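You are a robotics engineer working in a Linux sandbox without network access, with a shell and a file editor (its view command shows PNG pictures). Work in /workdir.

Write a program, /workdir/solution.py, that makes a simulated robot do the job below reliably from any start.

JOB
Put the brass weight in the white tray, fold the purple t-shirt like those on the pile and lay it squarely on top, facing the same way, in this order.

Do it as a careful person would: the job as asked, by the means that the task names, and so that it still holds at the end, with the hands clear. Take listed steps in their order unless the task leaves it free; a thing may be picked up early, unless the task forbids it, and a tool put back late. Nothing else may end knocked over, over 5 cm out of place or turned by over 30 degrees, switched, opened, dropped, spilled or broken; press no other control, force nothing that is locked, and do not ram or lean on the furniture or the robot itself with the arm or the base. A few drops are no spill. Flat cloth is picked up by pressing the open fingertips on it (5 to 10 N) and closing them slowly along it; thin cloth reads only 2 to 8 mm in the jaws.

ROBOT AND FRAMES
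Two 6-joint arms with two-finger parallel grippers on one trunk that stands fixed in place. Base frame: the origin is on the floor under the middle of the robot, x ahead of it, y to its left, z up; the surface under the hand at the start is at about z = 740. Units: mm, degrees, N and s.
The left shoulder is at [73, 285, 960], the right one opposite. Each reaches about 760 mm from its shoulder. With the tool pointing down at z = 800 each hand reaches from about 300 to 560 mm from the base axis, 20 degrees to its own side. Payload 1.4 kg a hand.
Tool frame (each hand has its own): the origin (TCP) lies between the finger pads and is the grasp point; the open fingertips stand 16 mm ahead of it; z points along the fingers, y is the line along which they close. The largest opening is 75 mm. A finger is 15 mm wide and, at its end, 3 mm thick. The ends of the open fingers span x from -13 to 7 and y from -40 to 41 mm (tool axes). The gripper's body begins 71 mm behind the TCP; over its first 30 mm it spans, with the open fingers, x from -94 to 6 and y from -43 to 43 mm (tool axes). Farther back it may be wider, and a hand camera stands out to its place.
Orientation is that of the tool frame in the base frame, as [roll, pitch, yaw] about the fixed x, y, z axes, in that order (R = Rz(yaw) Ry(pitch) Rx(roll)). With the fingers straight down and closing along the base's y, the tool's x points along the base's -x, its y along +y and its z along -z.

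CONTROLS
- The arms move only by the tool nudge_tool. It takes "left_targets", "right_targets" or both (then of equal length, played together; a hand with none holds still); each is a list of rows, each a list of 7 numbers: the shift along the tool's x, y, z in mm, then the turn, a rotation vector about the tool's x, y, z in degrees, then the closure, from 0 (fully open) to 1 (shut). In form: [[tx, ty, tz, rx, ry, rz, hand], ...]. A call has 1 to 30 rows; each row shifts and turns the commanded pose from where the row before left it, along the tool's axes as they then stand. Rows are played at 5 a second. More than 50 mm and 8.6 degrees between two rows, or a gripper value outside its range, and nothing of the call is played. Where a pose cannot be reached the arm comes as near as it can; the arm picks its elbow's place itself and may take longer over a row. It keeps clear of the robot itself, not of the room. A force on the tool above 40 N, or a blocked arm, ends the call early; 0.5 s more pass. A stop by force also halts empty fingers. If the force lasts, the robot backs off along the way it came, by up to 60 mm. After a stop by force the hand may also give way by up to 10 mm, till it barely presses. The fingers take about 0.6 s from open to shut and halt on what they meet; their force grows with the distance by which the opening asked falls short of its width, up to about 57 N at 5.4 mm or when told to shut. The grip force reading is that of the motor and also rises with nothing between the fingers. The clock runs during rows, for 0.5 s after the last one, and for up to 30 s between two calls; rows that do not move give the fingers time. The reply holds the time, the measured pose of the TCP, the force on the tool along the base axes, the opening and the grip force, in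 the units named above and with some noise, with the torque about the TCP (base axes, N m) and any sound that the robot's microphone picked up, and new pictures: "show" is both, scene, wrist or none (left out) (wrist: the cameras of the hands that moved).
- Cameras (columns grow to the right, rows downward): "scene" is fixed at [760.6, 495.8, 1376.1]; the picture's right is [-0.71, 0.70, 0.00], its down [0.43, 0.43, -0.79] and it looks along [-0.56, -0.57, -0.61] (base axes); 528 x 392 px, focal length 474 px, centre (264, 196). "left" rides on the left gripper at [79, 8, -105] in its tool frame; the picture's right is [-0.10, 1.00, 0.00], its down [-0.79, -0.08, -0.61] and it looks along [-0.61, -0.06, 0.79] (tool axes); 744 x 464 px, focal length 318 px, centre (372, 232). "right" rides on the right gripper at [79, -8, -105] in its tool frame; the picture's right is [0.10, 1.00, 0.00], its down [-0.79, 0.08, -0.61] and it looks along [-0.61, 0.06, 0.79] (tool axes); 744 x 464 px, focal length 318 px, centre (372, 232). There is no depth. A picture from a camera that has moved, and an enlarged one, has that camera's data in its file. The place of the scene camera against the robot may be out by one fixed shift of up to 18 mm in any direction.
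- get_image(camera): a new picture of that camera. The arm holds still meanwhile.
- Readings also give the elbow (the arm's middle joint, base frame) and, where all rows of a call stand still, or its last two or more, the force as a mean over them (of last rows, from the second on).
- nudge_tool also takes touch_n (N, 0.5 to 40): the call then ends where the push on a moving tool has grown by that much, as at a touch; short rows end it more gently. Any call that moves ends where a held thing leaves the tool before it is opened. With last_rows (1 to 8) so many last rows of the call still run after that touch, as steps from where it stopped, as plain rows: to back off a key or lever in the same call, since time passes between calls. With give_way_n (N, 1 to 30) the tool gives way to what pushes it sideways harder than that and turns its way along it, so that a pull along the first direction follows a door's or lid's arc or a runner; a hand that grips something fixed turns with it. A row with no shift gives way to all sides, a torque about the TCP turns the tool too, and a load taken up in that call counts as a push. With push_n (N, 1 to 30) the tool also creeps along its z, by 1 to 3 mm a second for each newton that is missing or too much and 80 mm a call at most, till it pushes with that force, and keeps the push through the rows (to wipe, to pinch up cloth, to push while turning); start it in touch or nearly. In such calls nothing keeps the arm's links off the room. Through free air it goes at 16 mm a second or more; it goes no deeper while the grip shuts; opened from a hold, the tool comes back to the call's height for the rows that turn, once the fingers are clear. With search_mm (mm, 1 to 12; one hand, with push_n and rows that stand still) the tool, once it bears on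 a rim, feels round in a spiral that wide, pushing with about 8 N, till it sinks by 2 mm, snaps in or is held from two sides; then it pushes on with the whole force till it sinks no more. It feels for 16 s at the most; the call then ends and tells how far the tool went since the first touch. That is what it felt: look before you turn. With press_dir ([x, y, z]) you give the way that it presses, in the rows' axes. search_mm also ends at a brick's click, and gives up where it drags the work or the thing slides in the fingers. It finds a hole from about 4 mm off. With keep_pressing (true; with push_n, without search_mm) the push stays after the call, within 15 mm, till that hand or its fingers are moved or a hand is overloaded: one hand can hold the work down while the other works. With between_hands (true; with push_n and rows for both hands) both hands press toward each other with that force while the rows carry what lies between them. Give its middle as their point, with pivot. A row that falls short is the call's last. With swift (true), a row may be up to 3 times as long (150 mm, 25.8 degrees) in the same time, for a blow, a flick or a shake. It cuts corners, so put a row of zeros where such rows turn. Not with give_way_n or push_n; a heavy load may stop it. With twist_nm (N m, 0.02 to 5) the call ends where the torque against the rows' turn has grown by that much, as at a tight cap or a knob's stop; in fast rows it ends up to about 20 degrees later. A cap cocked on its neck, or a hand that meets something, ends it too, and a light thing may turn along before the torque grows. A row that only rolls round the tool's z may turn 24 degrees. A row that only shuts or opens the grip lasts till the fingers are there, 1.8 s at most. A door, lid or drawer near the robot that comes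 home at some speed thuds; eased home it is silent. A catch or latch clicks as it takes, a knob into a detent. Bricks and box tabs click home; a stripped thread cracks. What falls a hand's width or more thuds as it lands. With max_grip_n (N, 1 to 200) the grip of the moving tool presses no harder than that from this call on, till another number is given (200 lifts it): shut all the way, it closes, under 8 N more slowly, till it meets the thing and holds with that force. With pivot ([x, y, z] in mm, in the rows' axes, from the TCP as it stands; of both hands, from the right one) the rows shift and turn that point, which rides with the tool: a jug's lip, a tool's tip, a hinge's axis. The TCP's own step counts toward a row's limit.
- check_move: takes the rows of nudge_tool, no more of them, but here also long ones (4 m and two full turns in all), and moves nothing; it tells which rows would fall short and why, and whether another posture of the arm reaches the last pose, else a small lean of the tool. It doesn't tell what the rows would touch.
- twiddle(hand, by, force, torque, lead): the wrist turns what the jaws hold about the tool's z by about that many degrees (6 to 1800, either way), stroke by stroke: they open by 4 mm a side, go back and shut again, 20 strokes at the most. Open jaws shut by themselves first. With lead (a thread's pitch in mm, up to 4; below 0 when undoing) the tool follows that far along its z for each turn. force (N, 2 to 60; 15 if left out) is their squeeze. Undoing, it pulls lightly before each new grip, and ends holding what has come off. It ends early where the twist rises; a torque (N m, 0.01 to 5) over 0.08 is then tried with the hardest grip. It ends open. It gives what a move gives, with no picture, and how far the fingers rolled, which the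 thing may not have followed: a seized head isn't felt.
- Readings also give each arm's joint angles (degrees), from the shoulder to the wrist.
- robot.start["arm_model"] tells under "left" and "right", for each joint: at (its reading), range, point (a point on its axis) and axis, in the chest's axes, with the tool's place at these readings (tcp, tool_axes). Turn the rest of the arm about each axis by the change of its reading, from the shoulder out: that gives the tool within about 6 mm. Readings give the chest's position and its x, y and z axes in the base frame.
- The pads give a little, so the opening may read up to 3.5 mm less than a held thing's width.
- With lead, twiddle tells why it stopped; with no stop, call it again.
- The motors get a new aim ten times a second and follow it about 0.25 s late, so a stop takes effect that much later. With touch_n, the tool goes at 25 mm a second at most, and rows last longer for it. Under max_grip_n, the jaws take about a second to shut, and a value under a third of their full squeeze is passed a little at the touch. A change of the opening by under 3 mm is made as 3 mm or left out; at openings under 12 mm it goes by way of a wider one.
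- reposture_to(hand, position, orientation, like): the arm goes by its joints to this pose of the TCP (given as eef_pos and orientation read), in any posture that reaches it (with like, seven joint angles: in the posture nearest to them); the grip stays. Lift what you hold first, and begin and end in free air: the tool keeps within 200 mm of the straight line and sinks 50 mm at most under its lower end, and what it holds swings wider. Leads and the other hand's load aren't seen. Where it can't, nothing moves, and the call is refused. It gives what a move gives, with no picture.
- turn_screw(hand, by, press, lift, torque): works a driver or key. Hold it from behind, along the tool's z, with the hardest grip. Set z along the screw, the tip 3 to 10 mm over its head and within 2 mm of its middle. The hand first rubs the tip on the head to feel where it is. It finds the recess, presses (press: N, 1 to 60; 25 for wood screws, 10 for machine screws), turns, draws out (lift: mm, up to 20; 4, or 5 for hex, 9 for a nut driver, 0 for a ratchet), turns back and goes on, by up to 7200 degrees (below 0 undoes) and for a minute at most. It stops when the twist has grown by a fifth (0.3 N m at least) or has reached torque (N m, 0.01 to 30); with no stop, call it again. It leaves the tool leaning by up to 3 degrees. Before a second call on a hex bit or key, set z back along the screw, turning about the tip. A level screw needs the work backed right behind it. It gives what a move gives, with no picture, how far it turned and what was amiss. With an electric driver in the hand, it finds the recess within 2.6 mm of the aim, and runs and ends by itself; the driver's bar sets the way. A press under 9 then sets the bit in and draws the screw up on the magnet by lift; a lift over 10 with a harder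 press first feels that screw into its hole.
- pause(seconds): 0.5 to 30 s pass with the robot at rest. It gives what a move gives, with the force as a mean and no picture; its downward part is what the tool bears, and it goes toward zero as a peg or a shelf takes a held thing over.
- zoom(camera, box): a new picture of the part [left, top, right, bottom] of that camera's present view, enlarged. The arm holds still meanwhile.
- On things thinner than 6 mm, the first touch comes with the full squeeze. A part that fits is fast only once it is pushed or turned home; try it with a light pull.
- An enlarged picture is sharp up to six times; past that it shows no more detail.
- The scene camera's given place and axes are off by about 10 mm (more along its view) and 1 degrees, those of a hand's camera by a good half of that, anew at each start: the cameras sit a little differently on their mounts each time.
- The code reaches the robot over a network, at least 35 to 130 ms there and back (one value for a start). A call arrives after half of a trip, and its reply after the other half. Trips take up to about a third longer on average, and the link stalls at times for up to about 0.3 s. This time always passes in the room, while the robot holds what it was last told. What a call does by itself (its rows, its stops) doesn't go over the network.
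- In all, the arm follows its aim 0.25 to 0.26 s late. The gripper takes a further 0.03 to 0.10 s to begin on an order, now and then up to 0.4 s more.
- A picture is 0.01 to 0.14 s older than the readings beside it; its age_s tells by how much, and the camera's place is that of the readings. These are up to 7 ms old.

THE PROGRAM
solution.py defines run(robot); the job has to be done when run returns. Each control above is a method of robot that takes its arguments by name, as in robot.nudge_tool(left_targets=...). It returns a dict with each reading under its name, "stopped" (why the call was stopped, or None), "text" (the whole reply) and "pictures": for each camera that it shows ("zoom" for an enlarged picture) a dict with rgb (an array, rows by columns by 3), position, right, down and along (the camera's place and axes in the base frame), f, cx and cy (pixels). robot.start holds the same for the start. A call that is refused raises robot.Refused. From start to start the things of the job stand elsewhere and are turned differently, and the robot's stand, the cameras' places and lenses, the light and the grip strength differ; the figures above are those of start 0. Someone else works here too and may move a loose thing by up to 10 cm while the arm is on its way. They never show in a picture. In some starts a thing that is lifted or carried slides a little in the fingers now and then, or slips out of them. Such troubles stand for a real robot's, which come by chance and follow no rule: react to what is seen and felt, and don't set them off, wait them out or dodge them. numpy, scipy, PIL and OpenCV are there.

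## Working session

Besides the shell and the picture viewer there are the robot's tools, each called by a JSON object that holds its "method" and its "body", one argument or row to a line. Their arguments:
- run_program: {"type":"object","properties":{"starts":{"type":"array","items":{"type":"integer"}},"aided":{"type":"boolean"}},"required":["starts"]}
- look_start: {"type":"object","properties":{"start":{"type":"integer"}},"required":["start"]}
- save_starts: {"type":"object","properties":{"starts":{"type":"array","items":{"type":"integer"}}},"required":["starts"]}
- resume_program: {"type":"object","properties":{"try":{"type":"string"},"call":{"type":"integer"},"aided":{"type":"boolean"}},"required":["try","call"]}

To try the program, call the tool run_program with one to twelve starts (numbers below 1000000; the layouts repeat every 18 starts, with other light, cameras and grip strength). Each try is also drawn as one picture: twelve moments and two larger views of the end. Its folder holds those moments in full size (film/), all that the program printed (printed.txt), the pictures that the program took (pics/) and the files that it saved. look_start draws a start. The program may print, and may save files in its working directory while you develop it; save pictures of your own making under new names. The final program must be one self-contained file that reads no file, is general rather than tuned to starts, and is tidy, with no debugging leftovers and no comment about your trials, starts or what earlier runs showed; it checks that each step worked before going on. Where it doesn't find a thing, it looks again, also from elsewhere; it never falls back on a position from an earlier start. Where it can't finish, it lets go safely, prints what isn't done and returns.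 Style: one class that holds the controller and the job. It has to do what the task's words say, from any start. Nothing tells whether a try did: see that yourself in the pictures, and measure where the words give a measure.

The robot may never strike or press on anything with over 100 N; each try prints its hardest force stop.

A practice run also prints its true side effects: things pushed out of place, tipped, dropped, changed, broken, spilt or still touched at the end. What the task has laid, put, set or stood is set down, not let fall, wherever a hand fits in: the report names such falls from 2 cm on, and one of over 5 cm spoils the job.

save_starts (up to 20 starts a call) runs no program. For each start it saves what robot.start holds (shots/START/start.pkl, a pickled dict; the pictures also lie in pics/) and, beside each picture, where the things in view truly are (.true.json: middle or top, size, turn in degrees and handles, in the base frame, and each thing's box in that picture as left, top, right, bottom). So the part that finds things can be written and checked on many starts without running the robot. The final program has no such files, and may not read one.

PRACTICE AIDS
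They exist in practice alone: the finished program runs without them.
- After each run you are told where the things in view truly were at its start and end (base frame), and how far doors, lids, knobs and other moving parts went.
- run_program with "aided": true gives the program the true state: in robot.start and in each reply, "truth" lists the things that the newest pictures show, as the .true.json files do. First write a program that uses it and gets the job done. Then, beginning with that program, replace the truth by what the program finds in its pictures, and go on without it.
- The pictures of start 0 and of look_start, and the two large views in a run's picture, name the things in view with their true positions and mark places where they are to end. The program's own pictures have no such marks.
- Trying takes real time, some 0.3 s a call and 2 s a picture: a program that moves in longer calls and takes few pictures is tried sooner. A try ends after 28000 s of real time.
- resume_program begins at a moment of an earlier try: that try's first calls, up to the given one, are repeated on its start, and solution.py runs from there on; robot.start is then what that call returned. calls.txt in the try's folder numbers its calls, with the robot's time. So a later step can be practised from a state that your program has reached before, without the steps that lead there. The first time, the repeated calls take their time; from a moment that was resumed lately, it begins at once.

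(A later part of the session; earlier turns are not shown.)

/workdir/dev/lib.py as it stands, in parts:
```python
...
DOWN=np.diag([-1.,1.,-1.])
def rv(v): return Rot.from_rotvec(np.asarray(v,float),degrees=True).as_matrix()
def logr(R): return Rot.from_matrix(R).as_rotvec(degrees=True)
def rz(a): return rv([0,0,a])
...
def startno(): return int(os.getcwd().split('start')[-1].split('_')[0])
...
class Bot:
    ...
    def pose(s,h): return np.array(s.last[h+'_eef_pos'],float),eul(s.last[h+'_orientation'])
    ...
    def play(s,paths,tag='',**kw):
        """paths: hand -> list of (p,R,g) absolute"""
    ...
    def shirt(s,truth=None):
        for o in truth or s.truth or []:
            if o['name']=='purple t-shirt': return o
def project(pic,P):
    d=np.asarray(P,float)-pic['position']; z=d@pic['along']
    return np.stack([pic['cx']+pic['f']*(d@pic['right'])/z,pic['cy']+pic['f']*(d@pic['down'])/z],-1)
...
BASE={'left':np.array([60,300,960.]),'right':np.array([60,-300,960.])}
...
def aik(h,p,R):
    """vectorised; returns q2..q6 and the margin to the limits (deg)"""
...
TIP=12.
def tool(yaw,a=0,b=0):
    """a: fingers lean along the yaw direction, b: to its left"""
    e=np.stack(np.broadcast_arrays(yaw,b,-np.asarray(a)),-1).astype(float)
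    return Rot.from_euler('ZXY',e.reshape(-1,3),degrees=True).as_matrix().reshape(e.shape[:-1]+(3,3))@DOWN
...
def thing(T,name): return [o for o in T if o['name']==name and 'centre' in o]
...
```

View /workdir/dev/t.png

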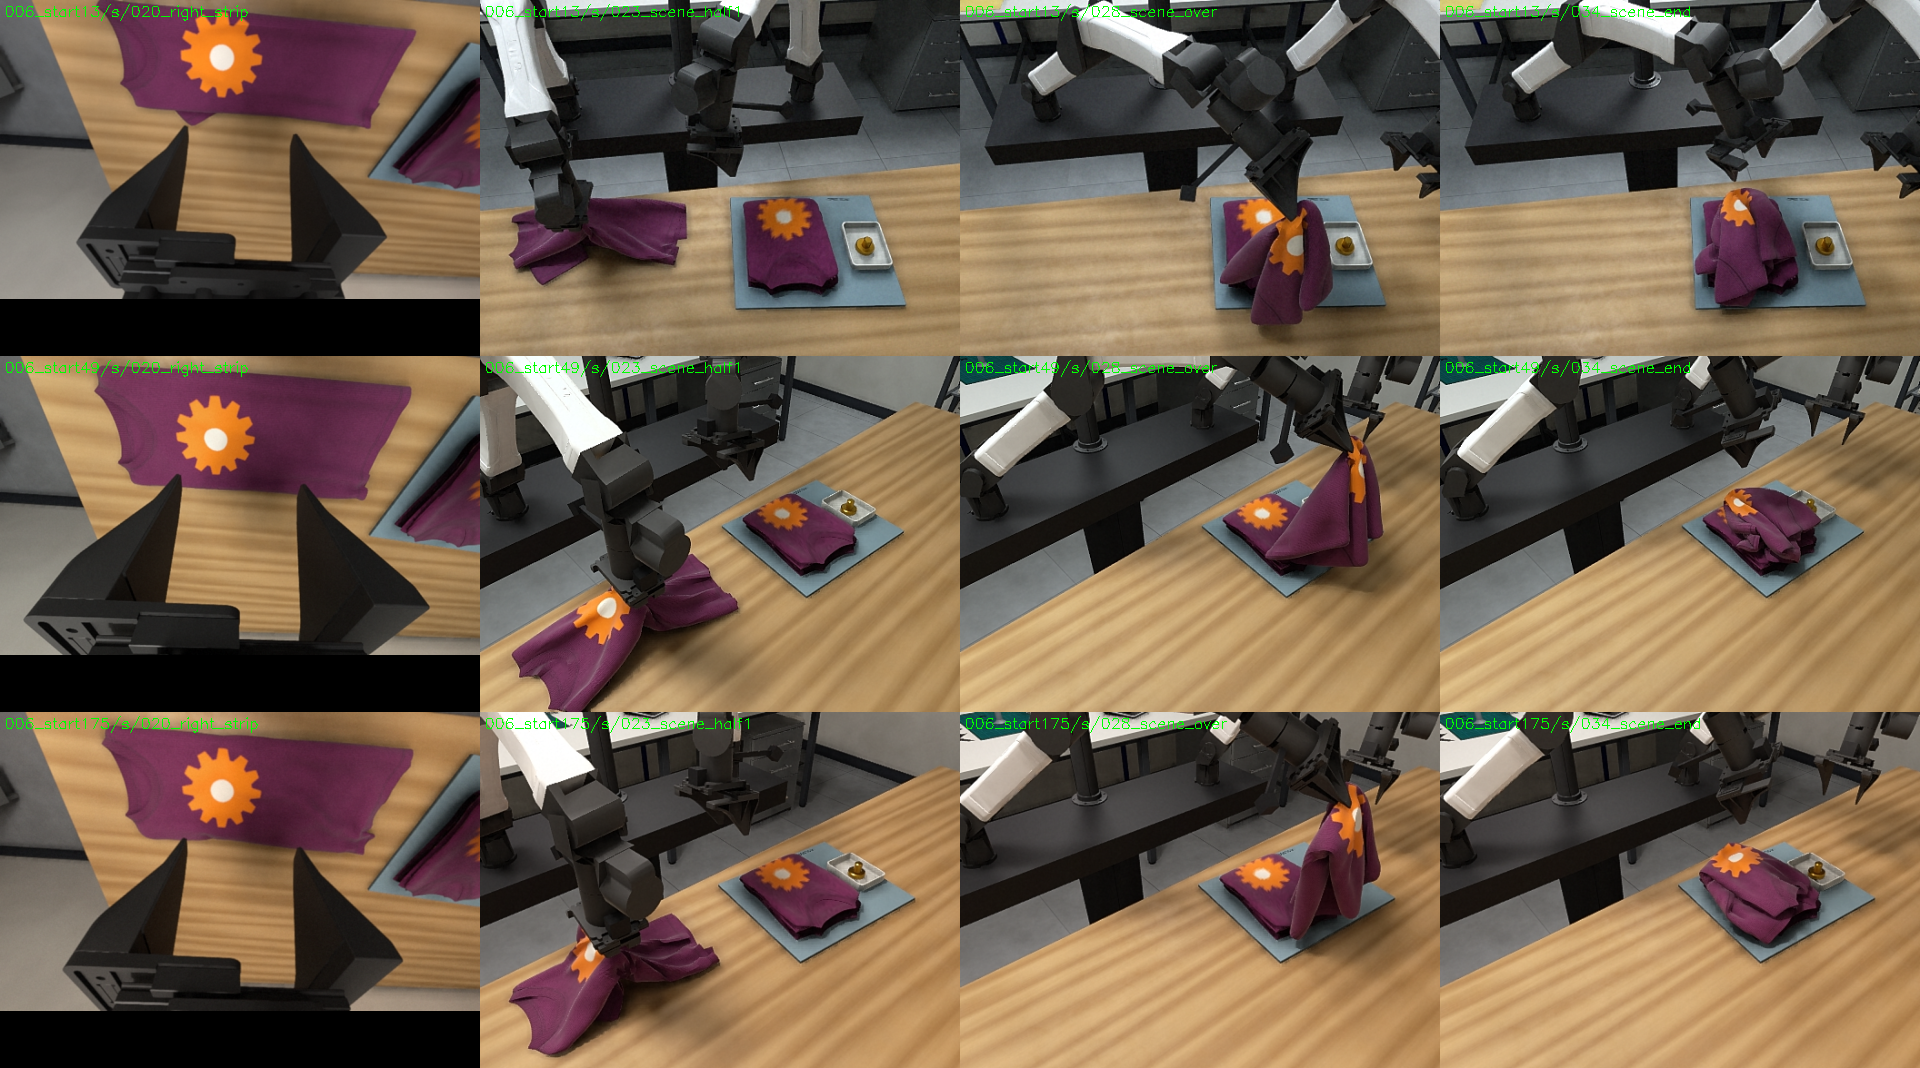

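```bash
cd /workdir; cat > dev/lay.py <<'E'
import sys; sys.path.insert(0,'/workdir/dev')
from lib import *
import json,glob
def layout(k):
    T={}
    for f in sorted(glob.glob(f'/workdir/shots/{k}/**/*.true.json',recursive=True)):
        d=json.load(open(f)); d=d if isinstance(d,list) else d.get('things',d)
        for o in d:
            if 'centre' in o: T[(o['name'],round(o['centre'][2]))]=o
    return list(T.values())
if __name__=='__main__':
    for k in range(18):
        T=layout(k); sh=thing(T,'purple t-shirt')[0]; p=max(thing(T,'folded purple t-shirt'),key=lambda o:o['centre'][2]); b=thing(T,'shirt pile board')[0]; t=thing(T,'white tray')[0]; w=thing(T,'brass weight')[0]
        print(k,sh['corners'][0][0],sh['centre'][1],'pile',p['centre'][:2],round(p['yaw']+90),'board',b['centre'][:2],b['yaw'],'tray',t['centre'][:2],t['yaw'],'w',w['centre'][:2])
    print([o['name'] for o in T]); print(sh); print(p)
E
python dev/lay.py; grep -h -A3 "other arm" runs/006_*/log.txt | cut -c1-300; grep -h "other arm" runs/006*/calls.txt | cut -c1-300
```

```text
0 248.0 -355.0 pile [388.0, 68.0] 2 board [384.0, 123.0] -90.0 tray [392.0, 241.0] -90.0 w [332.0, -154.0]
1 198.0 -255.0 pile [403.0, 163.0] 13 board [389.0, 216.0] -78.0 tray [374.0, 333.0] -78.0 w [311.0, -43.0]
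2 248.0 -305.0 pile [373.0, 79.0] 2 board [370.0, 133.0] -90.0 tray [378.0, 251.0] -90.0 w [299.0, -107.0]
3 298.0 -405.0 pile [505.0, 27.0] 4 board [499.0, 82.0] -87.0 tray [501.0, 200.0] -87.0 w [297.0, -169.0]
4 348.0 -355.0 pile [499.0, 71.0] -6 board [503.0, 125.0] -97.0 tray [526.0, 241.0] -97.0 w [471.0, -148.0]
5 348.0 -205.0 pile [476.0, 228.0] -3 board [477.0, 283.0] -94.0 tray [494.0, 400.0] -94.0 w [386.0, -4.0]
6 248.0 -355.0 pile [464.0, 62.0] 4 board [459.0, 117.0] -87.0 tray [461.0, 235.0] -87.0 w [300.0, -155.0]
7 198.0 -255.0 pile [344.0, 147.0] 2 board [340.0, 202.0] -90.0 tray [347.0, 320.0] -90.0 w [277.0, -24.0]
8 248.0 -255.0 pile [435.0, 159.0] -6 board [439.0, 213.0] -97.0 tray [461.0, 329.0] -97.0 w [363.0, -15.0]
9 248.0 -305.0 pile [373.0, 72.0] 1 board [370.0, 127.0] -91.0 tray [380.0, 245.0] -91.0 w [387.0, -109.0]
10 298.0 -305.0 pile [424.0, 98.0] -6 board [428.0, 152.0] -97.0 tray [451.0, 268.0] -97.0 w [356.0, -101.0]
11 348.0 -305.0 pile [517.0, 121.0] -1 board [517.0, 176.0] -92.0 tray [530.0, 293.0] -92.0 w [460.0, -69.0]
12 298.0 -255.0 pile [509.0, 180.0] 13 board [495.0, 233.0] -78.0 tray [479.0, 350.0] -78.0 w [353.0, -55.0]
13 298.0 -255.0 pile [445.0, 177.0] -5 board [448.0, 231.0] -96.0 tray [469.0, 348.0] -96.0 w [324.0, -23.0]
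14 248.0 -355.0 pile [453.0, 62.0] 9 board [442.0, 115.0] -82.0 tray [434.0, 233.0] -82.0 w [244.0, -25.0]
15 298.0 -355.0 pile [429.0, 34.0] 6 board [422.0, 88.0] -85.0 tray [420.0, 207.0] -85.0 w [334.0, -147.0]
16 248.0 -355.0 pile [377.0, 57.0] -9 board [384.0, 111.0] -100.0 tray [413.0, 226.0] -100.0 w [306.0, -137.0]
17 248.0 -255.0 pile [379.0, 147.0] -9 board [386.0, 201.0] -100.0 tray [416.0, 316.0] -100.0 w [349.0, -38.0]
['brass weight', 'purple t-shirt', 'folded purple t-shirt', 'folded purple t-shirt', 'shirt pile board', 'white tray']
{'name': 'purple t-shirt', 'centre': [479.0, -255.0, 742.0], 'corners': [[248.0, -88.0, 742.0], [248.0, -421.0, 742.0], [594.0, -507.0, 743.0], [594.0, -2.0, 743.0]], 'top_z': 748.0, 'own_corners': [[248.0, -88.0, 742.0], [248.0, -421.0, 742.0], [594.0, -507.0, 743.0], [594.0, -2.0, 743.0]], 'lies_open': 1.0, 'neck': [682.0, -255.0, 742.0], 'box': [0, 174, 230, 392]}
{'name': 'folded purple t-shirt', 'centre': [379.0, 147.0, 779.0], 'size': [189.0, 229.0, 21.0], 'yaw': -99.0, 'tilt': 0, 'foot_top_z': [769.0, 790.0], 'box': [266, 204, 381, 318]}
       {'right hand out of reach, approached as far as the arm can': 'row 2 (row 2: the arm would meet the other arm; short by 13.0 mm and 0.0 degrees)'}
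EXC n
    try: f(robot)
         ~^^^^^^^
--
       {'right hand out of reach, approached as far as the arm can': 'row 3 (row 3: the arm would meet the other arm; short by 9.0 mm and 0.0 degrees)'}
EXC n
    try: f(robot)
         ~^^^^^^^
```

```bash
cd /workdir; for f in $(grep -l "other arm" runs/006_*/log.txt); do echo $f; grep -B6 "other arm" $f | cut -c1-330; done; cat dev/probe_an.py; ls runs/005_start0; python -c "
import pickle; d=pickle.load(open('shots/0/start.pkl','rb')); print(d['arm_model']['left'])"
```

```text
runs/006_start139/log.txt
move       l t=29.5/93 p=[221.3 -31.4 838. ] dp=[ 1.3 -1.4 -4. ] dR=[0.3 0.2 0.5] F=[2.9, -5.8, -1.5] w=2.5 g=12.5 
move       r t=29.5/93 p=[ 417.6 -332.2  901.8] dp=[-2.4 -2.2  1.8] dR=[-0.6 -0.5  0.1] F=[-7.0, -0.7, -1.0] w=75.0 g=0.0 
drag {'centre': [398, -151, 747], 'corners': [[196, 6, 791], [425, -421, 743], [597, -261, 742], [545, 49, 753]], 'top_z': 832, 'own_corners': [[196, 6, 791], [235, -201, 641], [437, -417, 743], [545, 49, 753]], 'lies_open': 0.86, 'neck': [596, -204, 742]}
pinch right [ 604.  -112.2  742. ] -17.491036147439452 (25.0, 0.0, 9.0)
above      r t=32.4/119 p=[ 598.3 -112.   781.2] dp=[-0.8 -1.4  6.3] dR=[-0.4 -0.1  0.2] F=[-11.6, -4.2, 0.8] w=30.2 g=0.0 
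close      r t=33.5/128 p=[ 601.  -110.7  772.1] dp=[ 1.  -1.4 31.2] dR=[-0.3 -0.5  0.2] F=[-3.4, -1.4, 1.0] w=30.2 g=0.1 
       {'right hand out of reach, approached as far as the arm can': 'row 2 (row 2: the arm would meet the other arm; short by 13.0 mm and 0.0 degrees)'}
runs/006_start85/log.txt
move       l t=28.2/99 p=[220.4 -33.8 836.8] dp=[ 0.4 -3.8 -5.2] dR=[0.1 0.1 0.5] F=[4.3, -5.7, -0.4] w=2.3 g=8.9 
move       r t=28.2/99 p=[ 419.2 -333.9  902.5] dp=[-0.8 -3.9  2.5] dR=[-0.4 -0.6  0.1] F=[-5.9, 0.1, -0.6] w=74.9 g=0.0 
drag {'centre': [405, -160, 746], 'corners': [[194, -16, 780], [444, -421, 747], [601, -244, 751], [548, 54, 756]], 'top_z': 829, 'own_corners': [[194, -16, 780], [229, -231, 669], [456, -416, 749], [548, 54, 756]], 'lies_open': 0.87, 'neck': [602, -198, 742]}
pinch right [ 605.3 -105.9  742. ] -14.561674199066452 (27.5, 0.0, 16.4)
above      r t=30.9/121 p=[ 597.4 -104.6  780.1] dp=[-2.5 -0.1  5.5] dR=[-0.4 -0.   0.4] F=[-2.6, -0.5, -0.2] w=30.4 g=0.0 
close      r t=32.7/137 p=[ 603.7 -103.2  762.1] dp=[ 1.3  1.1 21.5] dR=[-0.  -0.8  0.2] F=[-3.5, -0.4, 1.3] w=29.6 g=0.1 
       {'right hand out of reach, approached as far as the arm can': 'row 3 (row 3: the arm would meet the other arm; short by 9.0 mm and 0.0 degrees)'}
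import sys,re; sys.path.insert(0,'/workdir/dev')
from exp import *
np.set_printoptions(precision=1,suppress=True,linewidth=200,legacy='1.25')
def first(t):
    m=re.search(r'\(row (\d+): ([^;]*);',t); return (int(m[1]),m[2]) if m else (None,'ok')
tab={}
for kind,paths,t in pickle.load(open('runs/005_start0/probe.pkl','rb')):
    n,why=first(t); h=next(iter(paths))
    if kind[0]=='body': tab.setdefault(kind[1:3],[]).append((kind[3],n and int(paths[h][n-1][0][0]),why[-8:]))
    else:
        p,R=paths[h][(n or 0)-1]; print(kind,p,why,*aik(h,p,R))
for k,v in tab.items(): print(k,v)
def skel(h,p,R):
    q,_=aik(h,p,R); az,q2,q3,q4=np.radians(q[:4]); e=A([np.cos(az),np.sin(az),0])
    S=BASE[h]+20*e; E=S+264*(np.sin(q2)*e+np.cos(q2)*Z); W=p-166.3*R[:,2]-44*R[:,0]; pit=q2+q3+q4-np.pi/2
    d=np.cos(pit)*e-np.sin(pit)*Z; J4=W-74*d; up=np.sin(pit)*e+np.cos(pit)*Z
    T=lambda *v:p+R@A(v)
    return dict(upper=(S,E),fore=(E,J4),j4=(J4,W),m5=(W,W+70*up),body=(W,T(-44,0,-85)),fing=(T(-30,0,-70),T(0,0,10)),cam=(T(-20,0,-140),T(85,0,-110)))
def sd(a,b):
    t=np.linspace(0,1,15)[:,None]; P=a[0]+t*(a[1]-a[0]); Q=b[0]+t*(b[1]-b[0]); return np.linalg.norm(P[:,None]-Q,axis=2).min()
data=[]
for r in (1,2):
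  for kind,paths,t in pickle.load(open(f'runs/005_start{r}/probe.pkl','rb')):
    n,why=first(t)
    if n and n>1 and 'other' in why:
        a=skel('right',*paths['right'][0]); p,R=paths['left'][n-1]; b=skel('left',p+[0,5,0],R)
        data.append([[sd(a[i],b[j]) for j in b] for i in a])
data=A(data); print(data.shape, np.percentile(data.min((1,2)),[0,5,25,50,75,95,100]))
from scipy.optimize import least_squares
f=lambda r:(data-r[:,None]-r[None,:]).min((1,2))
r=least_squares(f,np.full(7,50.),loss='soft_l1',f_scale=5).x; print(dict(zip(a,r.round())),np.percentile(f(r),[0,5,25,50,75,95,100]))
calls.txt
film
film.png
log.txt
pics
printed.txt
probe.pkl
solution.py
{'at': [47.96, 24.53, 0.0, 80.56, 74.41, 90.36, 47.71], 'range': [[-148.0, 173.0], [-88.0, 118.0], [0.0, 0.0], [2.0, 175.0], [-88.0, 88.0], [2.0, 178.0], [-118.0, 118.0]], 'point': [[60.0, 300.0, -40.9], [73.4, 285.1, 0.0], [73.4, 285.1, 0.0], [146.8, 203.7, 240.2], [315.6, 16.5, 234.3], [342.5, -13.3, 160.7], [316.5, 15.9, 125.0]], 'axis': [[0.0, 0.0, -1.0], [0.7427, 0.6697, 0.0], [0.0, 0.0, 0.0], [0.7427, 0.6697, 0.0], [0.7427, 0.6697, 0.0], [0.6696, -0.7426, 0.0088], [-0.0105, 0.0024, 0.9999]], 'slides': [False, False, False, False, False, False, False], 'tcp': [273.8, 15.8, -6.4], 'tool_axes': [[-0.9999, 0.0043, -0.0105], [0.0043, 1.0, -0.0023], [0.0105, -0.0024, -0.9999]]}
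```

```bash
cd /workdir; python dev/probe_an.py | tail -2; cat runs/005_start1/solution.py
```

```text
(350, 7, 7) [  8.3  34.2  59.1  68.5  81.1 101.3 139.2]
{'upper': 87.0, 'fore': 31.0, 'j4': 49.0, 'm5': 33.0, 'body': 50.0, 'fing': 22.0, 'cam': 6.0} [-45.1 -21.5  -6.9  -0.2   7.7  17.9  35.7]
import sys; sys.path.insert(0,'/workdir/dev')
from exp import *
import traceback
def run(robot):
    tolog()
    try: main(robot)
    except Exception: traceback.print_exc(file=sys.stdout)
def main(robot):
    b=Exp(robot); rng=np.random.default_rng(startno()); out=[]
    def probe(paths,kind):
        args={}
        for h,path in paths.items():
            p0,R0=b.cmd[h]; rows=[]
            for p,R in path:
                rows.append([*map(float,R0.T@(p-p0)),*map(float,logr(R0.T@R)),0.6]); p0,R0=A(p,float),R
            args[h+'_targets']=rows
        try: r=robot.check_move(**args)
        except robot.Refused as e: print(e); return
        out.append((kind,paths,r['text'])); pickle.dump(out,open('probe.pkl','wb'))
    b.move({'left':([330,300,930],DOWN,.6),'right':([330,-450,930],DOWN,.6)})
    if startno()==0:
        for yaw in (0,-30,-60,-90):
            for y in (-165,-30,100):
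                for z in (745,800,900,980):
                    probe({'left':[(A([330-10*i,y,z]),tool(yaw)) for i in range(22)]},('body',yaw,y,z))
        for a in (0,20,40,70):
            for z in (760,900,1050):
                x0={0:440,20:540,40:600,70:660}[a]
                probe({'right':[(A([x0+6*i,-300,z]),tool(0,a)) for i in range(30)]},('stretch',a,z))
        probe({'right':[(A([330,-300,950+5*i]),tool(0,0)) for i in range(30)]},('j4',))
        probe({'right':[(A([400,-300,850]),tool(100+i,0)) for i in range(30)]},('j6',))
        probe({'right':[(A([300-5*i,-300,850]),tool(-90,0)) for i in range(30)]},('near',))
        return
    t=time.time()
    while time.time()-t<100:
        pr=A([rng.uniform(280,560),rng.uniform(-250,0),rng.uniform(750,1000)])
        p,R,i=lean('right',pr,rng.uniform(-70,100),a0=rng.uniform(0,20))
        pl=A([rng.uniform(280,520),pr[1]+rng.uniform(-50,50),rng.uniform(750,1000)])
        q,Q,j=lean('left',pl,rng.uniform(-100,30),a0=rng.uniform(0,20))
        path=[(q+A([0,10*(29-k),0]),Q) for k in range(30)]
        if min(i[2],j[2])<5 or min(aik('left',*x)[1] for x in path)<3: continue
        probe({'right':[(p,R)]*30,'left':path},('arms',))
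```

```bash
cd /workdir; cat > dev/v2.py <<'E'
from lib import *
A=np.array; Z=A([0,0,1.]); X=A([1.,0,0]); Y=A([0,1.,0])
def az(h,p): return np.degrees(np.arctan2(p[1]-BASE[h][1],p[0]-BASE[h][0]))
def margin(h,tip,R): return aik(h,tip-TIP*R[...,2],R)[1]
def fit(h,tip,R,need=8,least=None):
    t=np.arange(-30 if least is None else least,95,1.); ax=rz(az(h,tip))@[0,-1,0]
    Rs=Rot.from_rotvec(t[:,None]*ax,degrees=True).as_matrix()@R
    return Rs[np.argmin(abs(t)+100*np.maximum(need-margin(h,tip,Rs),0))]
def skel(h,tip,R):
    p=tip-TIP*R[:,2]
    q,_=aik(h,p,R); a,q2,q3,q4=np.radians(q[:4]); e=A([np.cos(a),np.sin(a),0])
    S=BASE[h]+20*e; E=S+264*(np.sin(q2)*e+np.cos(q2)*Z); W=p-166.3*R[:,2]-44*R[:,0]; pit=q2+q3+q4-np.pi/2
    d=np.cos(pit)*e-np.sin(pit)*Z; J4=W-74*d; up=np.sin(pit)*e+np.cos(pit)*Z
    T=lambda *v:p+R@A(v)
    return dict(upper=(S,E),fore=(E,J4),j4=(J4,W),m5=(W,W+70*up),body=(W,T(-44,0,-85)),fing=(T(-30,0,-70),T(0,0,10)),cam=(T(-20,0,-140),T(85,0,-110)))
RAD=dict(upper=80,fore=60,j4=55,m5=45,body=55,fing=30,cam=25)
def gap(L,Rr):
    a=skel('left',*L[:2]); b=skel('right',*Rr[:2]); t=np.linspace(0,1,10)[:,None]
    return min((round(np.linalg.norm((a[i][0]+t*(a[i][1]-a[i][0]))[:,None]-(b[j][0]+t*(b[j][1]-b[j][0])),axis=2).min()-RAD[i]-RAD[j]),i,j) for i in a for j in b)
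class B2(Bot):
    """at[h] = (tip, R, opening) as commanded"""
    def __init__(s,robot):
        s.dry=robot is None
        if s.dry: s.at={'left':(A([274,16,941.]),DOWN,75),'right':(A([355,-285,941.]),DOWN,75)}; return
        super().__init__(robot)
        s.at={h:(s.tip(h),s.pose(h)[1],0 if s.width(h)<12 else s.width(h)) for h in H}
    def width(s,h): return s.last[h+'_gripper_width']
    def tip(s,h):
        if s.dry: return s.at[h][0].copy()
        p,R=s.pose(h); return p+TIP*R[:,2]
    def run(s,paths,tag,**kw):
        n=len(next(iter(paths.values())))
        full={h:paths.get(h,[s.at[h]]*n) for h in H}
        g=min(gap(a,b) for a,b in list(zip(full['left'],full['right']))[::-2])
        m={h:round(min(margin(h,p,R) for p,R,_ in paths[h])) for h in paths}
        for h in paths: s.at[h]=paths[h][-1]
        tl={h:round(np.degrees(np.arccos(-s.at[h][1][2,2]))) for h in paths}
        if s.dry: s.rep.append((tag,n,g,m,tl)); return
        print(f'  [{tag}] rows {n} gap {g} margin {m} tilt {tl}')
        s.play({h:[(p-TIP*R[:,2],R,np.clip(1-w/75,0,1)) for p,R,w in path] for h,path in paths.items()},tag,**kw)
    def go(s,goals,speed=200,turn=36,rest=0,tag='go',**kw):
        goals={h:(g if isinstance(g,list) else [g]) for h,g in goals.items()}
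        paths={h:[s.at[h]] for h in goals}
        for step in zip(*goals.values()):
            seg={}; n=1
            for h,g in zip(goals,step):
                p0,R0,w0=paths[h][-1]; p,R,w=[a if b is None else b for a,b in zip(paths[h][-1],list(g)+[None,None])]
                p=A(p,float); R=fit(h,p,R,7.5); seg[h]=(p0,p-p0,R0,logr(R0.T@R),w)
                n=max(n,np.linalg.norm(p-p0)*5/speed,np.linalg.norm(seg[h][3])*5/turn)
            n=int(np.ceil(n))
            while True:
                rows={h:[(p0+d*k/n,fit(h,p0+d*k/n,R0@rv(r*k/n),4),w) for k in range(1,n+1)] for h,(p0,d,R0,r,w) in seg.items()}
                if all(np.linalg.norm(logr(a[1].T@b[1]))<8.5 for h in rows for a,b in zip([paths[h][-1]]+rows[h],rows[h])): break
                n+=1; assert n<80,(tag,seg)
            for h in rows: paths[h]+=rows[h]
        s.run({h:p[1:]+p[-1:]*rest for h,p in paths.items()},tag,**kw)
    def stance(s,h,p,yaw,a0=0,b=0):
        a=np.arange(-30,45.,1); R=tool(yaw,a,b); m=np.min([margin(h,p+k*Z,R) for k in (-18,20)],0)
        return R[np.argmin(abs(a-a0)+100*np.maximum(8-m,0))]
    def pinch(s,G,depth=14,step=6,tag='pinch'):
        """G: hand -> (point, R, opening)"""
        s.go({h:[(p+80*Z,R,w),(p+20*Z,R,w)] for h,(p,R,w) in G.items()},tag=tag+'0')
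        for h in G: s.snap(h,tag+'0')
        op=max(g[2] for g in G.values()); paths={}
        for h,(p,R,w) in G.items():
            p=p+(p-s.tip(h))*[1,1,0]; ws=list(np.arange(op-step,11.9,-step))+[0,0,0]
            paths[h]=[(p+k*Z,R,w) for k in (8,-4,-depth,-depth)]+[(p-(depth+.3*(i%2))*Z,R,min(w,v)) for i,v in enumerate(ws,1)]
        s.run(paths,tag)
        for h in G: s.snap(h,tag)
    def snap(s,*a,**k):
        if not s.dry: return super().snap(*a,**k)
    def look(s,tag,cams=('scene',)):
        if s.dry: return
        sh=None
        for c in cams:
            s.snap(c,tag); sh=s.shirt() or sh
        print('LOOK',tag,sh and {k:(np.array(v).astype(int).tolist() if k!='lies_open' else v) for k,v in sh.items() if k not in('name','box')})
        return sh
    def weight(s,T):
        w=A(thing(T,'brass weight')[0]['centre']); t=A(thing(T,'white tray')[0]['centre']); h='left'
        w[2]=760; t[2]=772; R=s.stance(h,w,az(h,w))
        s.go({h:[(w+120*Z,R,52),(w+45*Z,)],'right':[([330,-420,920],DOWN),(None,)]},tag='w0')
        if not s.dry: s.snap(h,'weight'); w=A(thing(s.truth,'brass weight')[0]['centre']); w[2]=760; R=s.stance(h,w,az(h,w))
        s.go({h:[(w+45*Z,R),(w-8*Z,)]},speed=100,tag='w1')
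        s.go({h:(None,None,0)},max_grip_n=30,rest=1,tag='w2')
        R2=rz(az(h,t)-az(h,w))@R
        s.go({h:[(w+110*Z,),(t+100*Z,R2),(t+30*Z,)]},tag='w3'); s.snap(h,'tray')
        s.go({h:(t-6*Z,)},speed=60,tag='w4'); s.go({h:(None,None,38)},max_grip_n=200,tag='w5')
        s.go({h:(t+120*Z,)},tag='w6')
E
cat > dev/seq.py <<'E'
from v2 import *
def seq(b,T,hr=190,extra=30,D=405,hemyaw=None,style=0,inset=14,half=215,op2=30,th=0,u=90,gap2=0):
    L,Rt='left','right'
    sh=thing(T,'purple t-shirt')[0]; xh=sh['corners'][0][0]; yc=sh['centre'][1]
    pile=max(thing(T,'folded purple t-shirt'),key=lambda o:o['centre'][2]); py=pile['yaw']+90; pc=A(pile['centre']); pc[2]=790
    b.weight(T)
    xa=np.clip(xh-55,250,300); ye=min(pc[1]-95-115*abs(np.sin(np.radians(py)))-22,-50)
    ph=A([xh+20,yc+u,744]); yl=az(L,ph) if hemyaw is None else hemyaw
    b.go({L:([300,0,880],tool(yl,15))},tag='toHem')
    b.pinch({L:(ph,b.stance(L,ph,yl),30)},tag='hem')
    hold=A([235,max(yc+u+20,-120),820.]); yaw=np.degrees(np.arctan2(yc+u-hold[1],xh+415-hold[0]))
    b.go({L:[(ph+30*Z,),(hold,tool(yl+yaw,45))],Rt:[(None,),([450,-380,900],tool(0,10))]},speed=150,tag='drag')
    sh=b.look('drag',('scene','right'))
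    if b.dry: sy=yaw; ps=hold*[1,1,0]+rz(yaw)@[380,0,744]
    else:
        n=A(sh['neck']); r=A(sh['own_corners'][2])-n
        sy=np.degrees(np.arctan2(r[1],r[0])-np.arctan2(-252,-88)); ps=n+rz(sy)@[-20,u,0]; ps[2]=744
    yr=(sy+az(Rt,ps))/2
    b.pinch({Rt:(ps,b.stance(Rt,ps,yr),30)},tag='shoulder')
    d=rz(th)[:,0]; side=rz(th)[:,1]; a0=A([xa+20,ye,740.])
    def line(t,z,tl=45):
        p=a0+side*t+z*Z
        return (p,fit(L,p,tool(yl+th,0),least=tl)),(p+D*d,tool(yr-sy+th))
    def lines(pts,**k):
        r=[line(*p) for p in pts]; b.go({L:[x[0] for x in r],Rt:[x[1] for x in r]},**k)
    b.go({L:(hold+30*Z,),Rt:(ps+100*Z,)},tag='up')
    lines([(0,370)],tag='top',rest=2); b.look('top',('scene','left','right'))
    t0=-hr-extra
    lines([(t0/2,(370+hr)/2+10),(t0,hr,65)],speed=150,tag='rev'); b.look('rev')
    lines([(t0*(1-t),16+(hr-16)*(1-t),65-50*t) for t in (.25,.5,.75,1)],speed=150,tag='laid'); b.look('laid')
    b.go({h:(None,None,30) for h in H},tag='open')
    b.go({L:[(b.at[L][0]+[0,10,60],),([xa+130,ye+30,950],tool(-45,20),75)],Rt:[(b.at[Rt][0]+[0,10,70],),([xa+130,ye-200,980],tool(15,20),75)]},tag='view')
    sh=b.look('strip',('scene','left','right'))
    if b.dry: hm=a0-20*d-side*92; yaw=th; w=185; m=hm+d*half
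    else: m,yaw,w=b.strip(sh,half)
    m[2]=746; side=rz(yaw)[:,1]; s=w/2-inset; P={L:m+s*side,Rt:m-s*side}
    if style==0: R0={L:b.stance(L,P[L],az(L,P[L]),15),Rt:b.stance(Rt,P[Rt],yaw+40,15)}
    if style==1: R0={L:b.stance(L,P[L],yaw-75,15),Rt:b.stance(Rt,P[Rt],yaw+75,20)}
    if style==2: R0={L:b.stance(L,P[L],yaw,10,-15),Rt:b.stance(Rt,P[Rt],yaw,10,15)}
    b.pinch({h:(P[h],R0[h],op2) for h in H},tag='half')
    s+=gap2/2
    def pair(pts,**k):
        G={h:[] for h in H}
        for c,a in pts:
            for h,sg in ((L,1),(Rt,-1)): G[h].append((c+sg*s*rz(a)[:,1],rz(a-yaw)@R0[h]))
        b.go(G,**k)
    d=rz(py)[:,0]
    pair([(m+100*Z,yaw)],speed=150,tag='h1'); b.look('h1')
    pair([(m+310*Z,yaw)],speed=150,tag='h2'); b.look('h2',('scene','left','right'))
    pair([(pc+d*135+265*Z,py),(pc+d*135+215*Z,py)],rest=2,tag='over'); b.look('over',('scene','left','right'))
    pair([(pc+d*70+190*Z,py),(pc-d*20+125*Z,py)],speed=120,tag='mid'); b.look('mid')
    pair([(pc-d*108+22*Z,py)],speed=120,tag='down'); b.look('down',('scene','left','right'))
    b.go({h:(None,None,30) for h in H},tag='open')
    b.go({h:[(b.at[h][0]-25*b.at[h][1][:,2]-10*d,),(b.at[h][0]+[-20,sg*40,90],),(pc+[-60,sg*150,190],tool(-sg*40,20),75)] for h,sg in ((L,1),(Rt,-1))},tag='away')
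    b.look('end',('scene','left','right'))
    if not b.dry:
        pic=b.r.start['pictures']['scene']; uv=project(pic,pc); r=pic['f']*200/np.linalg.norm(pc-pic['position']); hh,ww=pic['rgb'].shape[:2]
        b.snap('scene','endzoom',[max(uv[0]-r,0),max(uv[1]-r*.75,0),min(uv[0]+r,ww),min(uv[1]+r*.75,hh)])
if __name__=='__main__':
    from lay import layout
    import sys
    kw=eval('dict(%s)'%' '.join(sys.argv[1:])); out={}
    for k in range(18):
        b=B2(None); b.rep=[]
        try: seq(b,layout(k),**kw)
        except AssertionError as e: print(k,e)
        for i,(tag,n,g,m,tl) in enumerate(b.rep): out.setdefault((i,tag),[]).append((k,n,g,m,tl))
    for (i,tag),v in out.items():
        print(f'{tag:10s} rows',max(x[1] for x in v),'gap',min((x[2],x[0]) for x in v),*[f"{h} m {min((x[3][h],x[0]) for x in v)} tilt {min(x[4][h] for x in v)}-{max((x[4][h],x[0]) for x in v)}" for h in v[0][3]])
E
cd dev; time python seq.py
```

```text
/workdir/dev/v2.py:37: RuntimeWarning: invalid value encountered in arccos
  tl={h:round(np.degrees(np.arccos(-s.at[h][1][2,2]))) for h in paths}
Traceback (most recent call last):
  File "/workdir/dev/seq.py", line 65, in <module>
    try: seq(b,layout(k),**kw)
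         ~~~^^^^^^^^^^^^^^^^^^
  File "/workdir/dev/seq.py", line 6, in seq
    b.weight(T)
    ~~~~~~~~^^^
  File "/workdir/dev/v2.py", line 82, in weight
    s.go({h:[(w+120*Z,R,52),(w+45*Z,)],'right':[([330,-420,920],DOWN),(None,)]},tag='w0')
    ~~~~^^^^^^^^^^^^^^^^^^^^^^^^^^^^^^^^^^^^^^^^^^^^^^^^^^^^^^^^^^^^^^^^^^^^^^^^^^^^^^^^^
  File "/workdir/dev/v2.py", line 56, in go
    s.run({h:p[1:]+p[-1:]*rest for h,p in paths.items()},tag,**kw)
    ~~~~~^^^^^^^^^^^^^^^^^^^^^^^^^^^^^^^^^^^^^^^^^^^^^^^^^^^^^^^^^
  File "/workdir/dev/v2.py", line 37, in run
    tl={h:round(np.degrees(np.arccos(-s.at[h][1][2,2]))) for h in paths}
          ~~~~~^^^^^^^^^^^^^^^^^^^^^^^^^^^^^^^^^^^^^^^^^
ValueError: cannot convert float NaN to integer

real	0m0.696s
user	0m0.846s
sys	0m0.032s
```

```bash
cd /workdir/dev; sed -i 's/np.arccos(-s.at\[h\]\[1\]\[2,2\])/np.arccos(min(1,-s.at[h][1][2,2]))/' v2.py; time python seq.py
```

```text
w0         rows 12 gap ((95, 'm5', 'fore'), 3) left m (8, 12) tilt 0-(35, 4) right m (17, 0) tilt 0-(0, 17)
w1         rows 4 gap ((92, 'm5', 'body'), 3) left m (8, 3) tilt 0-(31, 4)
w2         rows 2 gap ((101, 'm5', 'body'), 3) left m (16, 0) tilt 0-(31, 4)
w3         rows 16 gap ((99, 'm5', 'body'), 3) left m (8, 2) tilt 0-(30, 4)
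w4         rows 3 gap ((432, 'upper', 'upper'), 3) left m (25, 5) tilt 0-(30, 4)
w5         rows 1 gap ((432, 'upper', 'upper'), 3) left m (29, 5) tilt 0-(30, 4)
w6         rows 4 gap ((434, 'upper', 'upper'), 3) left m (8, 5) tilt 0-(30, 4)
toHem      rows 12 gap ((228, 'm5', 'upper'), 5) left m (16, 5) tilt 15-(15, 17)
hem0       rows 11 gap ((38, 'fore', 'upper'), 1) left m (8, 5) tilt 3-(44, 3)
hem        rows 10 gap ((41, 'fore', 'upper'), 1) left m (9, 8) tilt 3-(44, 3)
drag       rows 10 gap ((37, 'fore', 'upper'), 1) left m (8, 0) tilt 16-(45, 17) right m (22, 0) tilt 10-(10, 17)
shoulder0  rows 11 gap ((-57, 'm5', 'upper'), 5) right m (8, 4) tilt 12-(25, 5)
shoulder   rows 10 gap ((-58, 'm5', 'upper'), 5) right m (10, 8) tilt 12-(25, 5)
up         rows 3 gap ((-57, 'm5', 'upper'), 5) left m (8, 12) tilt 16-(45, 17) right m (8, 0) tilt 15-(28, 5)
top        rows 11 gap ((-27, 'm5', 'upper'), 5) left m (17, 11) tilt 45-(45, 17) right m (8, 5) tilt 67-(79, 11)
rev        rows 10 gap ((-60, 'body', 'upper'), 3) left m (36, 3) tilt 65-(65, 17) right m (8, 1) tilt 40-(49, 11)
laid       rows 12 gap ((-43, 'm5', 'upper'), 3) left m (34, 12) tilt 15-(15, 17) right m (8, 0) tilt 39-(54, 11)
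open       rows 1 gap ((-32, 'm5', 'upper'), 3) left m (43, 12) tilt 15-(15, 17) right m (8, 0) tilt 39-(54, 11)
view       rows 12 gap ((-45, 'm5', 'upper'), 3) left m (21, 4) tilt 20-(20, 17) right m (8, 15) tilt 20-(20, 17)
half0      rows 7 gap ((15, 'm5', 'm5'), 1) left m (8, 15) tilt 15-(24, 4) right m (33, 4) tilt 15-(15, 17)
half       rows 10 gap ((15, 'm5', 'm5'), 1) left m (10, 1) tilt 15-(24, 4) right m (55, 4) tilt 15-(15, 17)
h1         rows 4 gap ((21, 'm5', 'm5'), 1) left m (8, 15) tilt 19-(27, 4) right m (39, 4) tilt 15-(15, 17)
h2         rows 7 gap ((34, 'body', 'body'), 0) left m (8, 4) tilt 41-(47, 11) right m (8, 0) tilt 22-(26, 11)
over       rows 15 gap ((47, 'body', 'body'), 2) left m (8, 0) tilt 16-(45, 11) right m (7, 12) tilt 27-(76, 12)
mid        rows 8 gap ((-6, 'm5', 'm5'), 2) left m (8, 6) tilt 15-(24, 4) right m (8, 0) tilt 15-(36, 12)
down       rows 6 gap ((-26, 'm5', 'm5'), 7) left m (8, 2) tilt 12-(24, 4) right m (8, 17) tilt 11-(18, 5)
open       rows 1 gap ((-26, 'm5', 'm5'), 7) left m (8, 2) tilt 12-(24, 4) right m (8, 17) tilt 11-(18, 5)
away       rows 7 gap ((-8, 'm5', 'm5'), 16) left m (19, 5) tilt 20-(20, 17) right m (9, 12) tilt 20-(26, 5)
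real	0m5.356s
user	0m5.476s
sys	0m0.064s
```

```bash
cd /workdir; cat > solution.py <<'E'
import sys,re; sys.path.insert(0,'/workdir/dev')
from v2 import *
@guard
def run(robot):
    b=B2(robot); rng=np.random.default_rng(startno()); out=[]
    def probe(path):
        p0,R0=b.cmd['left']; rows=[]
        for tip,R in path:
            p=tip-TIP*R[:,2]; rows.append([*map(float,R0.T@(p-p0)),*map(float,logr(R0.T@R)),1.]); p0,R0=p,R
        t=robot.check_move(left_targets=rows)['text']
        m=re.search(r'\(row (\d+): ([^;]*);',t); return (int(m[1]),m[2],t) if m else (None,'ok',t)
    b.go({'left':([330,420,900],tool(-30,20),0),'right':([400,-300,900],DOWN,0)})
    t=time.time()
    while time.time()-t<240:
        far=rng.random()<.5
        if far: pr=A([rng.uniform(550,720),rng.uniform(-300,-30),rng.uniform(800,1100)]); R=fit('right',pr,tool(rng.uniform(-20,30)))
        else: pr=A([rng.uniform(260,600),rng.uniform(-250,0),rng.uniform(830,1050)]); R=fit('right',pr,tool(rng.uniform(0,90),rng.uniform(0,30),rng.uniform(-10,20)))
        if margin('right',pr,R)<6: continue
        b.go({'right':(pr,R)},rest=2)
        for i in range(14):
            pl=A([rng.uniform(220,330) if far else pr[0]+rng.uniform(-40,40),pr[1],pr[2]+rng.uniform(-60,20)])
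            Q=tool(rng.uniform(-90,0),rng.uniform(0,30),rng.uniform(-20,10))
            if far: Q=fit('left',pl,Q,least=rng.uniform(0,60)); pl[1]=-350
            ys=np.arange(29,-1,-1)*14.; n,why,tx=probe([(pl+y*Y,Q) for y in ys])
            if n and n>1 and 'other' in why:
                ys=ys[n-2]-np.arange(8)*2.; n,why,tx=probe([(pl+y*Y,Q) for y in ys])
                if n and n>1 and 'other' in why: out.append((1,(pl+ys[n-1]*Y+Y,Q),(b.tip('right'),b.pose('right')[1]),tx))
            elif n!=1: out.append((0,(pl+ys[(n or 31)-2]*Y,Q),(b.tip('right'),b.pose('right')[1]),tx))
        pickle.dump(out,open('probe.pkl','wb'))
E
```

```text
(no output)
```

{"method": "run_program", "body": {
  "starts": [0,1,2,13]
}}

```text
start 0: the program ran to its end; ended at 110 s after 628 calls; force stops 0; side effects: none; picture: runs/007_start0/film.png
truly, at the start (base frame, mm): brass weight middle [332.0, -154.0, 757.0], turned 71.0 degrees; white tray top [392.0, 241.0, 752.0], turned 90.0 degrees; purple t-shirt middle [479.0, -355.0, 742.0], its own corners (two of the hem, then the upper outer ends) [[248.0, -188.0, 742.0], [248.0, -521.0, 742.0], [594.0, -607.0, 743.0], [594.0, -103.0, 743.0]], the middle of its top edge [682.0, -355.0, 742.0], 100% lying open; folded purple t-shirt middle [388.0, 68.0, 779.0], turned -88.0 degrees; folded purple t-shirt middle [398.0, 73.0, 758.0], turned -91.0 degrees; shirt pile board middle [384.0, 123.0, 744.0], turned -90.0 degrees; white tray middle [392.0, 241.0, 759.0], turned -90.0 degrees
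truly, at the end (base frame, mm): brass weight middle [332.0, -154.0, 757.0], turned 71.0 degrees; white tray top [392.0, 241.0, 752.0], turned 90.0 degrees; purple t-shirt middle [479.0, -355.0, 742.0], its own corners (two of the hem, then the upper outer ends) [[248.0, -188.0, 742.0], [248.0, -521.0, 742.0], [594.0, -607.0, 743.0], [594.0, -103.0, 743.0]], the middle of its top edge [682.0, -355.0, 742.0], 100% lying open; white tray middle [392.0, 241.0, 759.0], turned -90.0 degrees; folded purple t-shirt middle [388.0, 68.0, 779.0], turned -88.0 degrees; folded purple t-shirt middle [398.0, 73.0, 758.0], turned -91.0 degrees; shirt pile board middle [384.0, 123.0, 744.0], turned -90.0 degrees

start 1: the program ran to its end; ended at 111 s after 595 calls; force stops 0; side effects: none; picture: runs/007_start1/film.png
truly, at the start (base frame, mm): brass weight middle [311.0, -43.0, 757.0], turned 118.0 degrees; white tray top [374.0, 333.0, 752.0], turned 102.0 degrees; purple t-shirt middle [429.0, -255.0, 742.0], its own corners (two of the hem, then the upper outer ends) [[198.0, -88.0, 742.0], [198.0, -421.0, 742.0], [544.0, -507.0, 743.0], [544.0, -3.0, 743.0]], the middle of its top edge [632.0, -255.0, 742.0], 100% lying open; folded purple t-shirt middle [403.0, 163.0, 779.0], turned -77.0 degrees; folded purple t-shirt middle [414.0, 176.0, 758.0], turned -80.0 degrees; shirt pile board middle [389.0, 216.0, 744.0], turned -78.0 degrees; white tray middle [374.0, 333.0, 759.0], turned -78.0 degrees
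truly, at the end (base frame, mm): brass weight middle [311.0, -43.0, 757.0], turned 118.0 degrees; white tray top [374.0, 333.0, 752.0], turned 102.0 degrees; purple t-shirt middle [429.0, -255.0, 742.0], its own corners (two of the hem, then the upper outer ends) [[198.0, -88.0, 742.0], [198.0, -421.0, 742.0], [544.0, -507.0, 743.0], [544.0, -3.0, 743.0]], the middle of its top edge [632.0, -255.0, 742.0], 100% lying open; white tray middle [374.0, 333.0, 759.0], turned -78.0 degrees; shirt pile board middle [389.0, 216.0, 744.0], turned -78.0 degrees; folded purple t-shirt middle [403.0, 163.0, 779.0], turned -77.0 degrees; folded purple t-shirt middle [414.0, 176.0, 758.0], turned -80.0 degrees

start 2: the program ran to its end; ended at 112 s after 566 calls; force stops 0; side effects: none; picture: runs/007_start2/film.png
truly, at the start (base frame, mm): brass weight middle [299.0, -107.0, 757.0], turned 85.0 degrees; white tray top [378.0, 251.0, 752.0], turned 90.0 degrees; purple t-shirt middle [479.0, -305.0, 742.0], its own corners (two of the hem, then the upper outer ends) [[248.0, -138.0, 742.0], [248.0, -471.0, 742.0], [594.0, -557.0, 743.0], [594.0, -53.0, 743.0]], the middle of its top edge [682.0, -305.0, 742.0], 100% lying open; folded purple t-shirt middle [373.0, 79.0, 779.0], turned -88.0 degrees; folded purple t-shirt middle [383.0, 83.0, 758.0], turned -91.0 degrees; shirt pile board middle [370.0, 133.0, 744.0], turned -90.0 degrees; white tray middle [378.0, 251.0, 759.0], turned -90.0 degrees
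truly, at the end (base frame, mm): brass weight middle [299.0, -107.0, 757.0], turned 85.0 degrees; white tray top [378.0, 251.0, 752.0], turned 90.0 degrees; purple t-shirt middle [479.0, -305.0, 742.0], its own corners (two of the hem, then the upper outer ends) [[248.0, -138.0, 742.0], [248.0, -471.0, 742.0], [594.0, -557.0, 743.0], [594.0, -53.0, 743.0]], the middle of its top edge [682.0, -305.0, 742.0], 100% lying open; white tray middle [378.0, 251.0, 759.0], turned -90.0 degrees; shirt pile board middle [370.0, 133.0, 744.0], turned -90.0 degrees; folded purple t-shirt middle [373.0, 79.0, 779.0], turned -88.0 degrees; folded purple t-shirt middle [383.0, 83.0, 758.0], turned -91.0 degrees

start 13: the program ran to its end; ended at 107 s after 539 calls; force stops 0; side effects: none; picture: runs/007_start13/film.png
truly, at the start (base frame, mm): brass weight middle [324.0, -23.0, 757.0], turned 72.0 degrees; white tray top [469.0, 348.0, 752.0], turned 84.0 degrees; purple t-shirt middle [529.0, -255.0, 742.0], its own corners (two of the hem, then the upper outer ends) [[298.0, -88.0, 742.0], [298.0, -421.0, 742.0], [644.0, -507.0, 743.0], [644.0, -3.0, 743.0]], the middle of its top edge [732.0, -255.0, 742.0], 100% lying open; folded purple t-shirt middle [445.0, 177.0, 779.0], turned -95.0 degrees; folded purple t-shirt middle [455.0, 175.0, 758.0], turned -98.0 degrees; shirt pile board middle [448.0, 231.0, 744.0], turned -96.0 degrees; white tray middle [469.0, 348.0, 759.0], turned -96.0 degrees
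truly, at the end (base frame, mm): brass weight middle [324.0, -23.0, 757.0], turned 72.0 degrees; white tray top [469.0, 348.0, 752.0], turned 84.0 degrees; purple t-shirt middle [529.0, -255.0, 742.0], its own corners (two of the hem, then the upper outer ends) [[298.0, -88.0, 742.0], [298.0, -421.0, 742.0], [644.0, -507.0, 743.0], [644.0, -3.0, 743.0]], the middle of its top edge [732.0, -255.0, 742.0], 100% lying open; white tray middle [469.0, 348.0, 759.0], turned -96.0 degrees; shirt pile board middle [448.0, 231.0, 744.0], turned -96.0 degrees; folded purple t-shirt middle [445.0, 177.0, 779.0], turned -95.0 degrees; folded purple t-shirt middle [455.0, 175.0, 758.0], turned -98.0 degrees
```

```bash
cd /workdir; cat > dev/probe2.py <<'E'
import sys,re,glob; sys.path.insert(0,'/workdir/dev')
from v2 import *
from scipy.optimize import least_squares
np.set_printoptions(precision=0,suppress=True,linewidth=200,legacy='1.25')
D=sum([pickle.load(open(f,'rb')) for f in glob.glob('runs/007_*/probe.pkl')],[])
print(len(D),sum(d[0] for d in D)); print([d[3] for d in D if d[0]][0][:600])
def frames(h,tip,R):
    p=tip-TIP*R[:,2]
    q,_=aik(h,p,R); a,q2,q3,q4=np.radians(q[:4]); e=A([np.cos(a),np.sin(a),0])
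    S=BASE[h]+20*e; E=S+264*(np.sin(q2)*e+np.cos(q2)*Z); W=p-166.3*R[:,2]-44*R[:,0]; pit=q2+q3+q4-np.pi/2
    d=np.cos(pit)*e-np.sin(pit)*Z; J4=W-74*d; up=np.sin(pit)*e+np.cos(pit)*Z
    return A([S,E,J4,W+40*up,W+35*R[:,2],p])
P=[(frames('left',*d[1]),frames('right',*d[2])) for d in D]
t=np.linspace(0,1,25)[:,None]
def seg(F): return A([F[i]+t*(F[i+1]-F[i]) for i in range(len(F)-1)])
M=A([np.linalg.norm(seg(a)[:,None,:,None]-seg(b)[None,:,None,:],axis=-1).min((2,3)) for a,b in P]); y=A([d[0] for d in D])>0
print('joint polyline',np.percentile(M[y].min((1,2)),[0,5,25,50,75,95,100]),np.percentile(M[~y].min((1,2)),[0,5,25]))
f=lambda r:(M[y]-r[:,None]-r[None,:]).min((1,2))
r=least_squares(f,np.full(5,50.),loss='soft_l1',f_scale=5).x; print(r,np.percentile(f(r),[0,5,25,50,75,95,100]))
G=[gap(d[1],d[2]) for d in D if d[0]]
for k in set(g[1:] for g in G): v=[g[0] for g in G if g[1:]==k]; print(k,len(v),np.percentile(v,[0,10,50,90,100]))
E
python dev/probe2.py; tail -2 runs/007_start0/log.txt
```

```text
993 775
left hand would fall short: row 5, 6, 7, 8 (row 5: the arm would meet the other arm; short by 4.0 mm and 0.0 degrees; no clear posture reaches the last pose from here; it does with the tool turned by [-10.0, 8.0, -7.0] degrees about the base axes)
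joint polyline [ 27.  68.  93. 104. 115. 134. 155.] [ 32.  84. 112.]
[51. 71. 44. 47. 37.] [-49. -24.  -6.  -0.   8.  23.  41.]
('j4', 'm5') 3 [-26. -26. -25. -23. -22.]
('fore', 'm5') 12 [-25. -25. -22. -13. -11.]
('m5', 'fore') 36 [-62. -51. -31.   0.  13.]
('m5', 'j4') 8 [-37. -36. -32. -23. -20.]
('m5', 'upper') 288 [-60. -52. -36. -11.  23.]
('body', 'cam') 1 [-33. -33. -33. -33. -33.]
('body', 'fore') 4 [-21. -21. -16.  -3.   1.]
('body', 'upper') 191 [-58. -40. -20.   2.  21.]
('m5', 'body') 49 [-47. -36. -28. -14.  -8.]
('m5', 'm5') 111 [-39. -32. -23. -18. -11.]
('fing', 'upper') 22 [-60. -53. -35.  -4.  13.]
('body', 'body') 46 [-55. -45. -30. -20. -17.]
('fore', 'upper') 4 [-36. -36. -35. -33. -32.]
  [go] rows 11 gap (342, 'upper', 'body') margin {'right': 21} tilt {'right': 13}
go         r t=107.7/241 p=[301.6 -96.7 966.1] dp=[ 5.6 -0.8 -1.5] dR=[-0.1 -0.5  0.2] F=[3.95, 2.01, 0.87] w=0.0 g=42.6 
```

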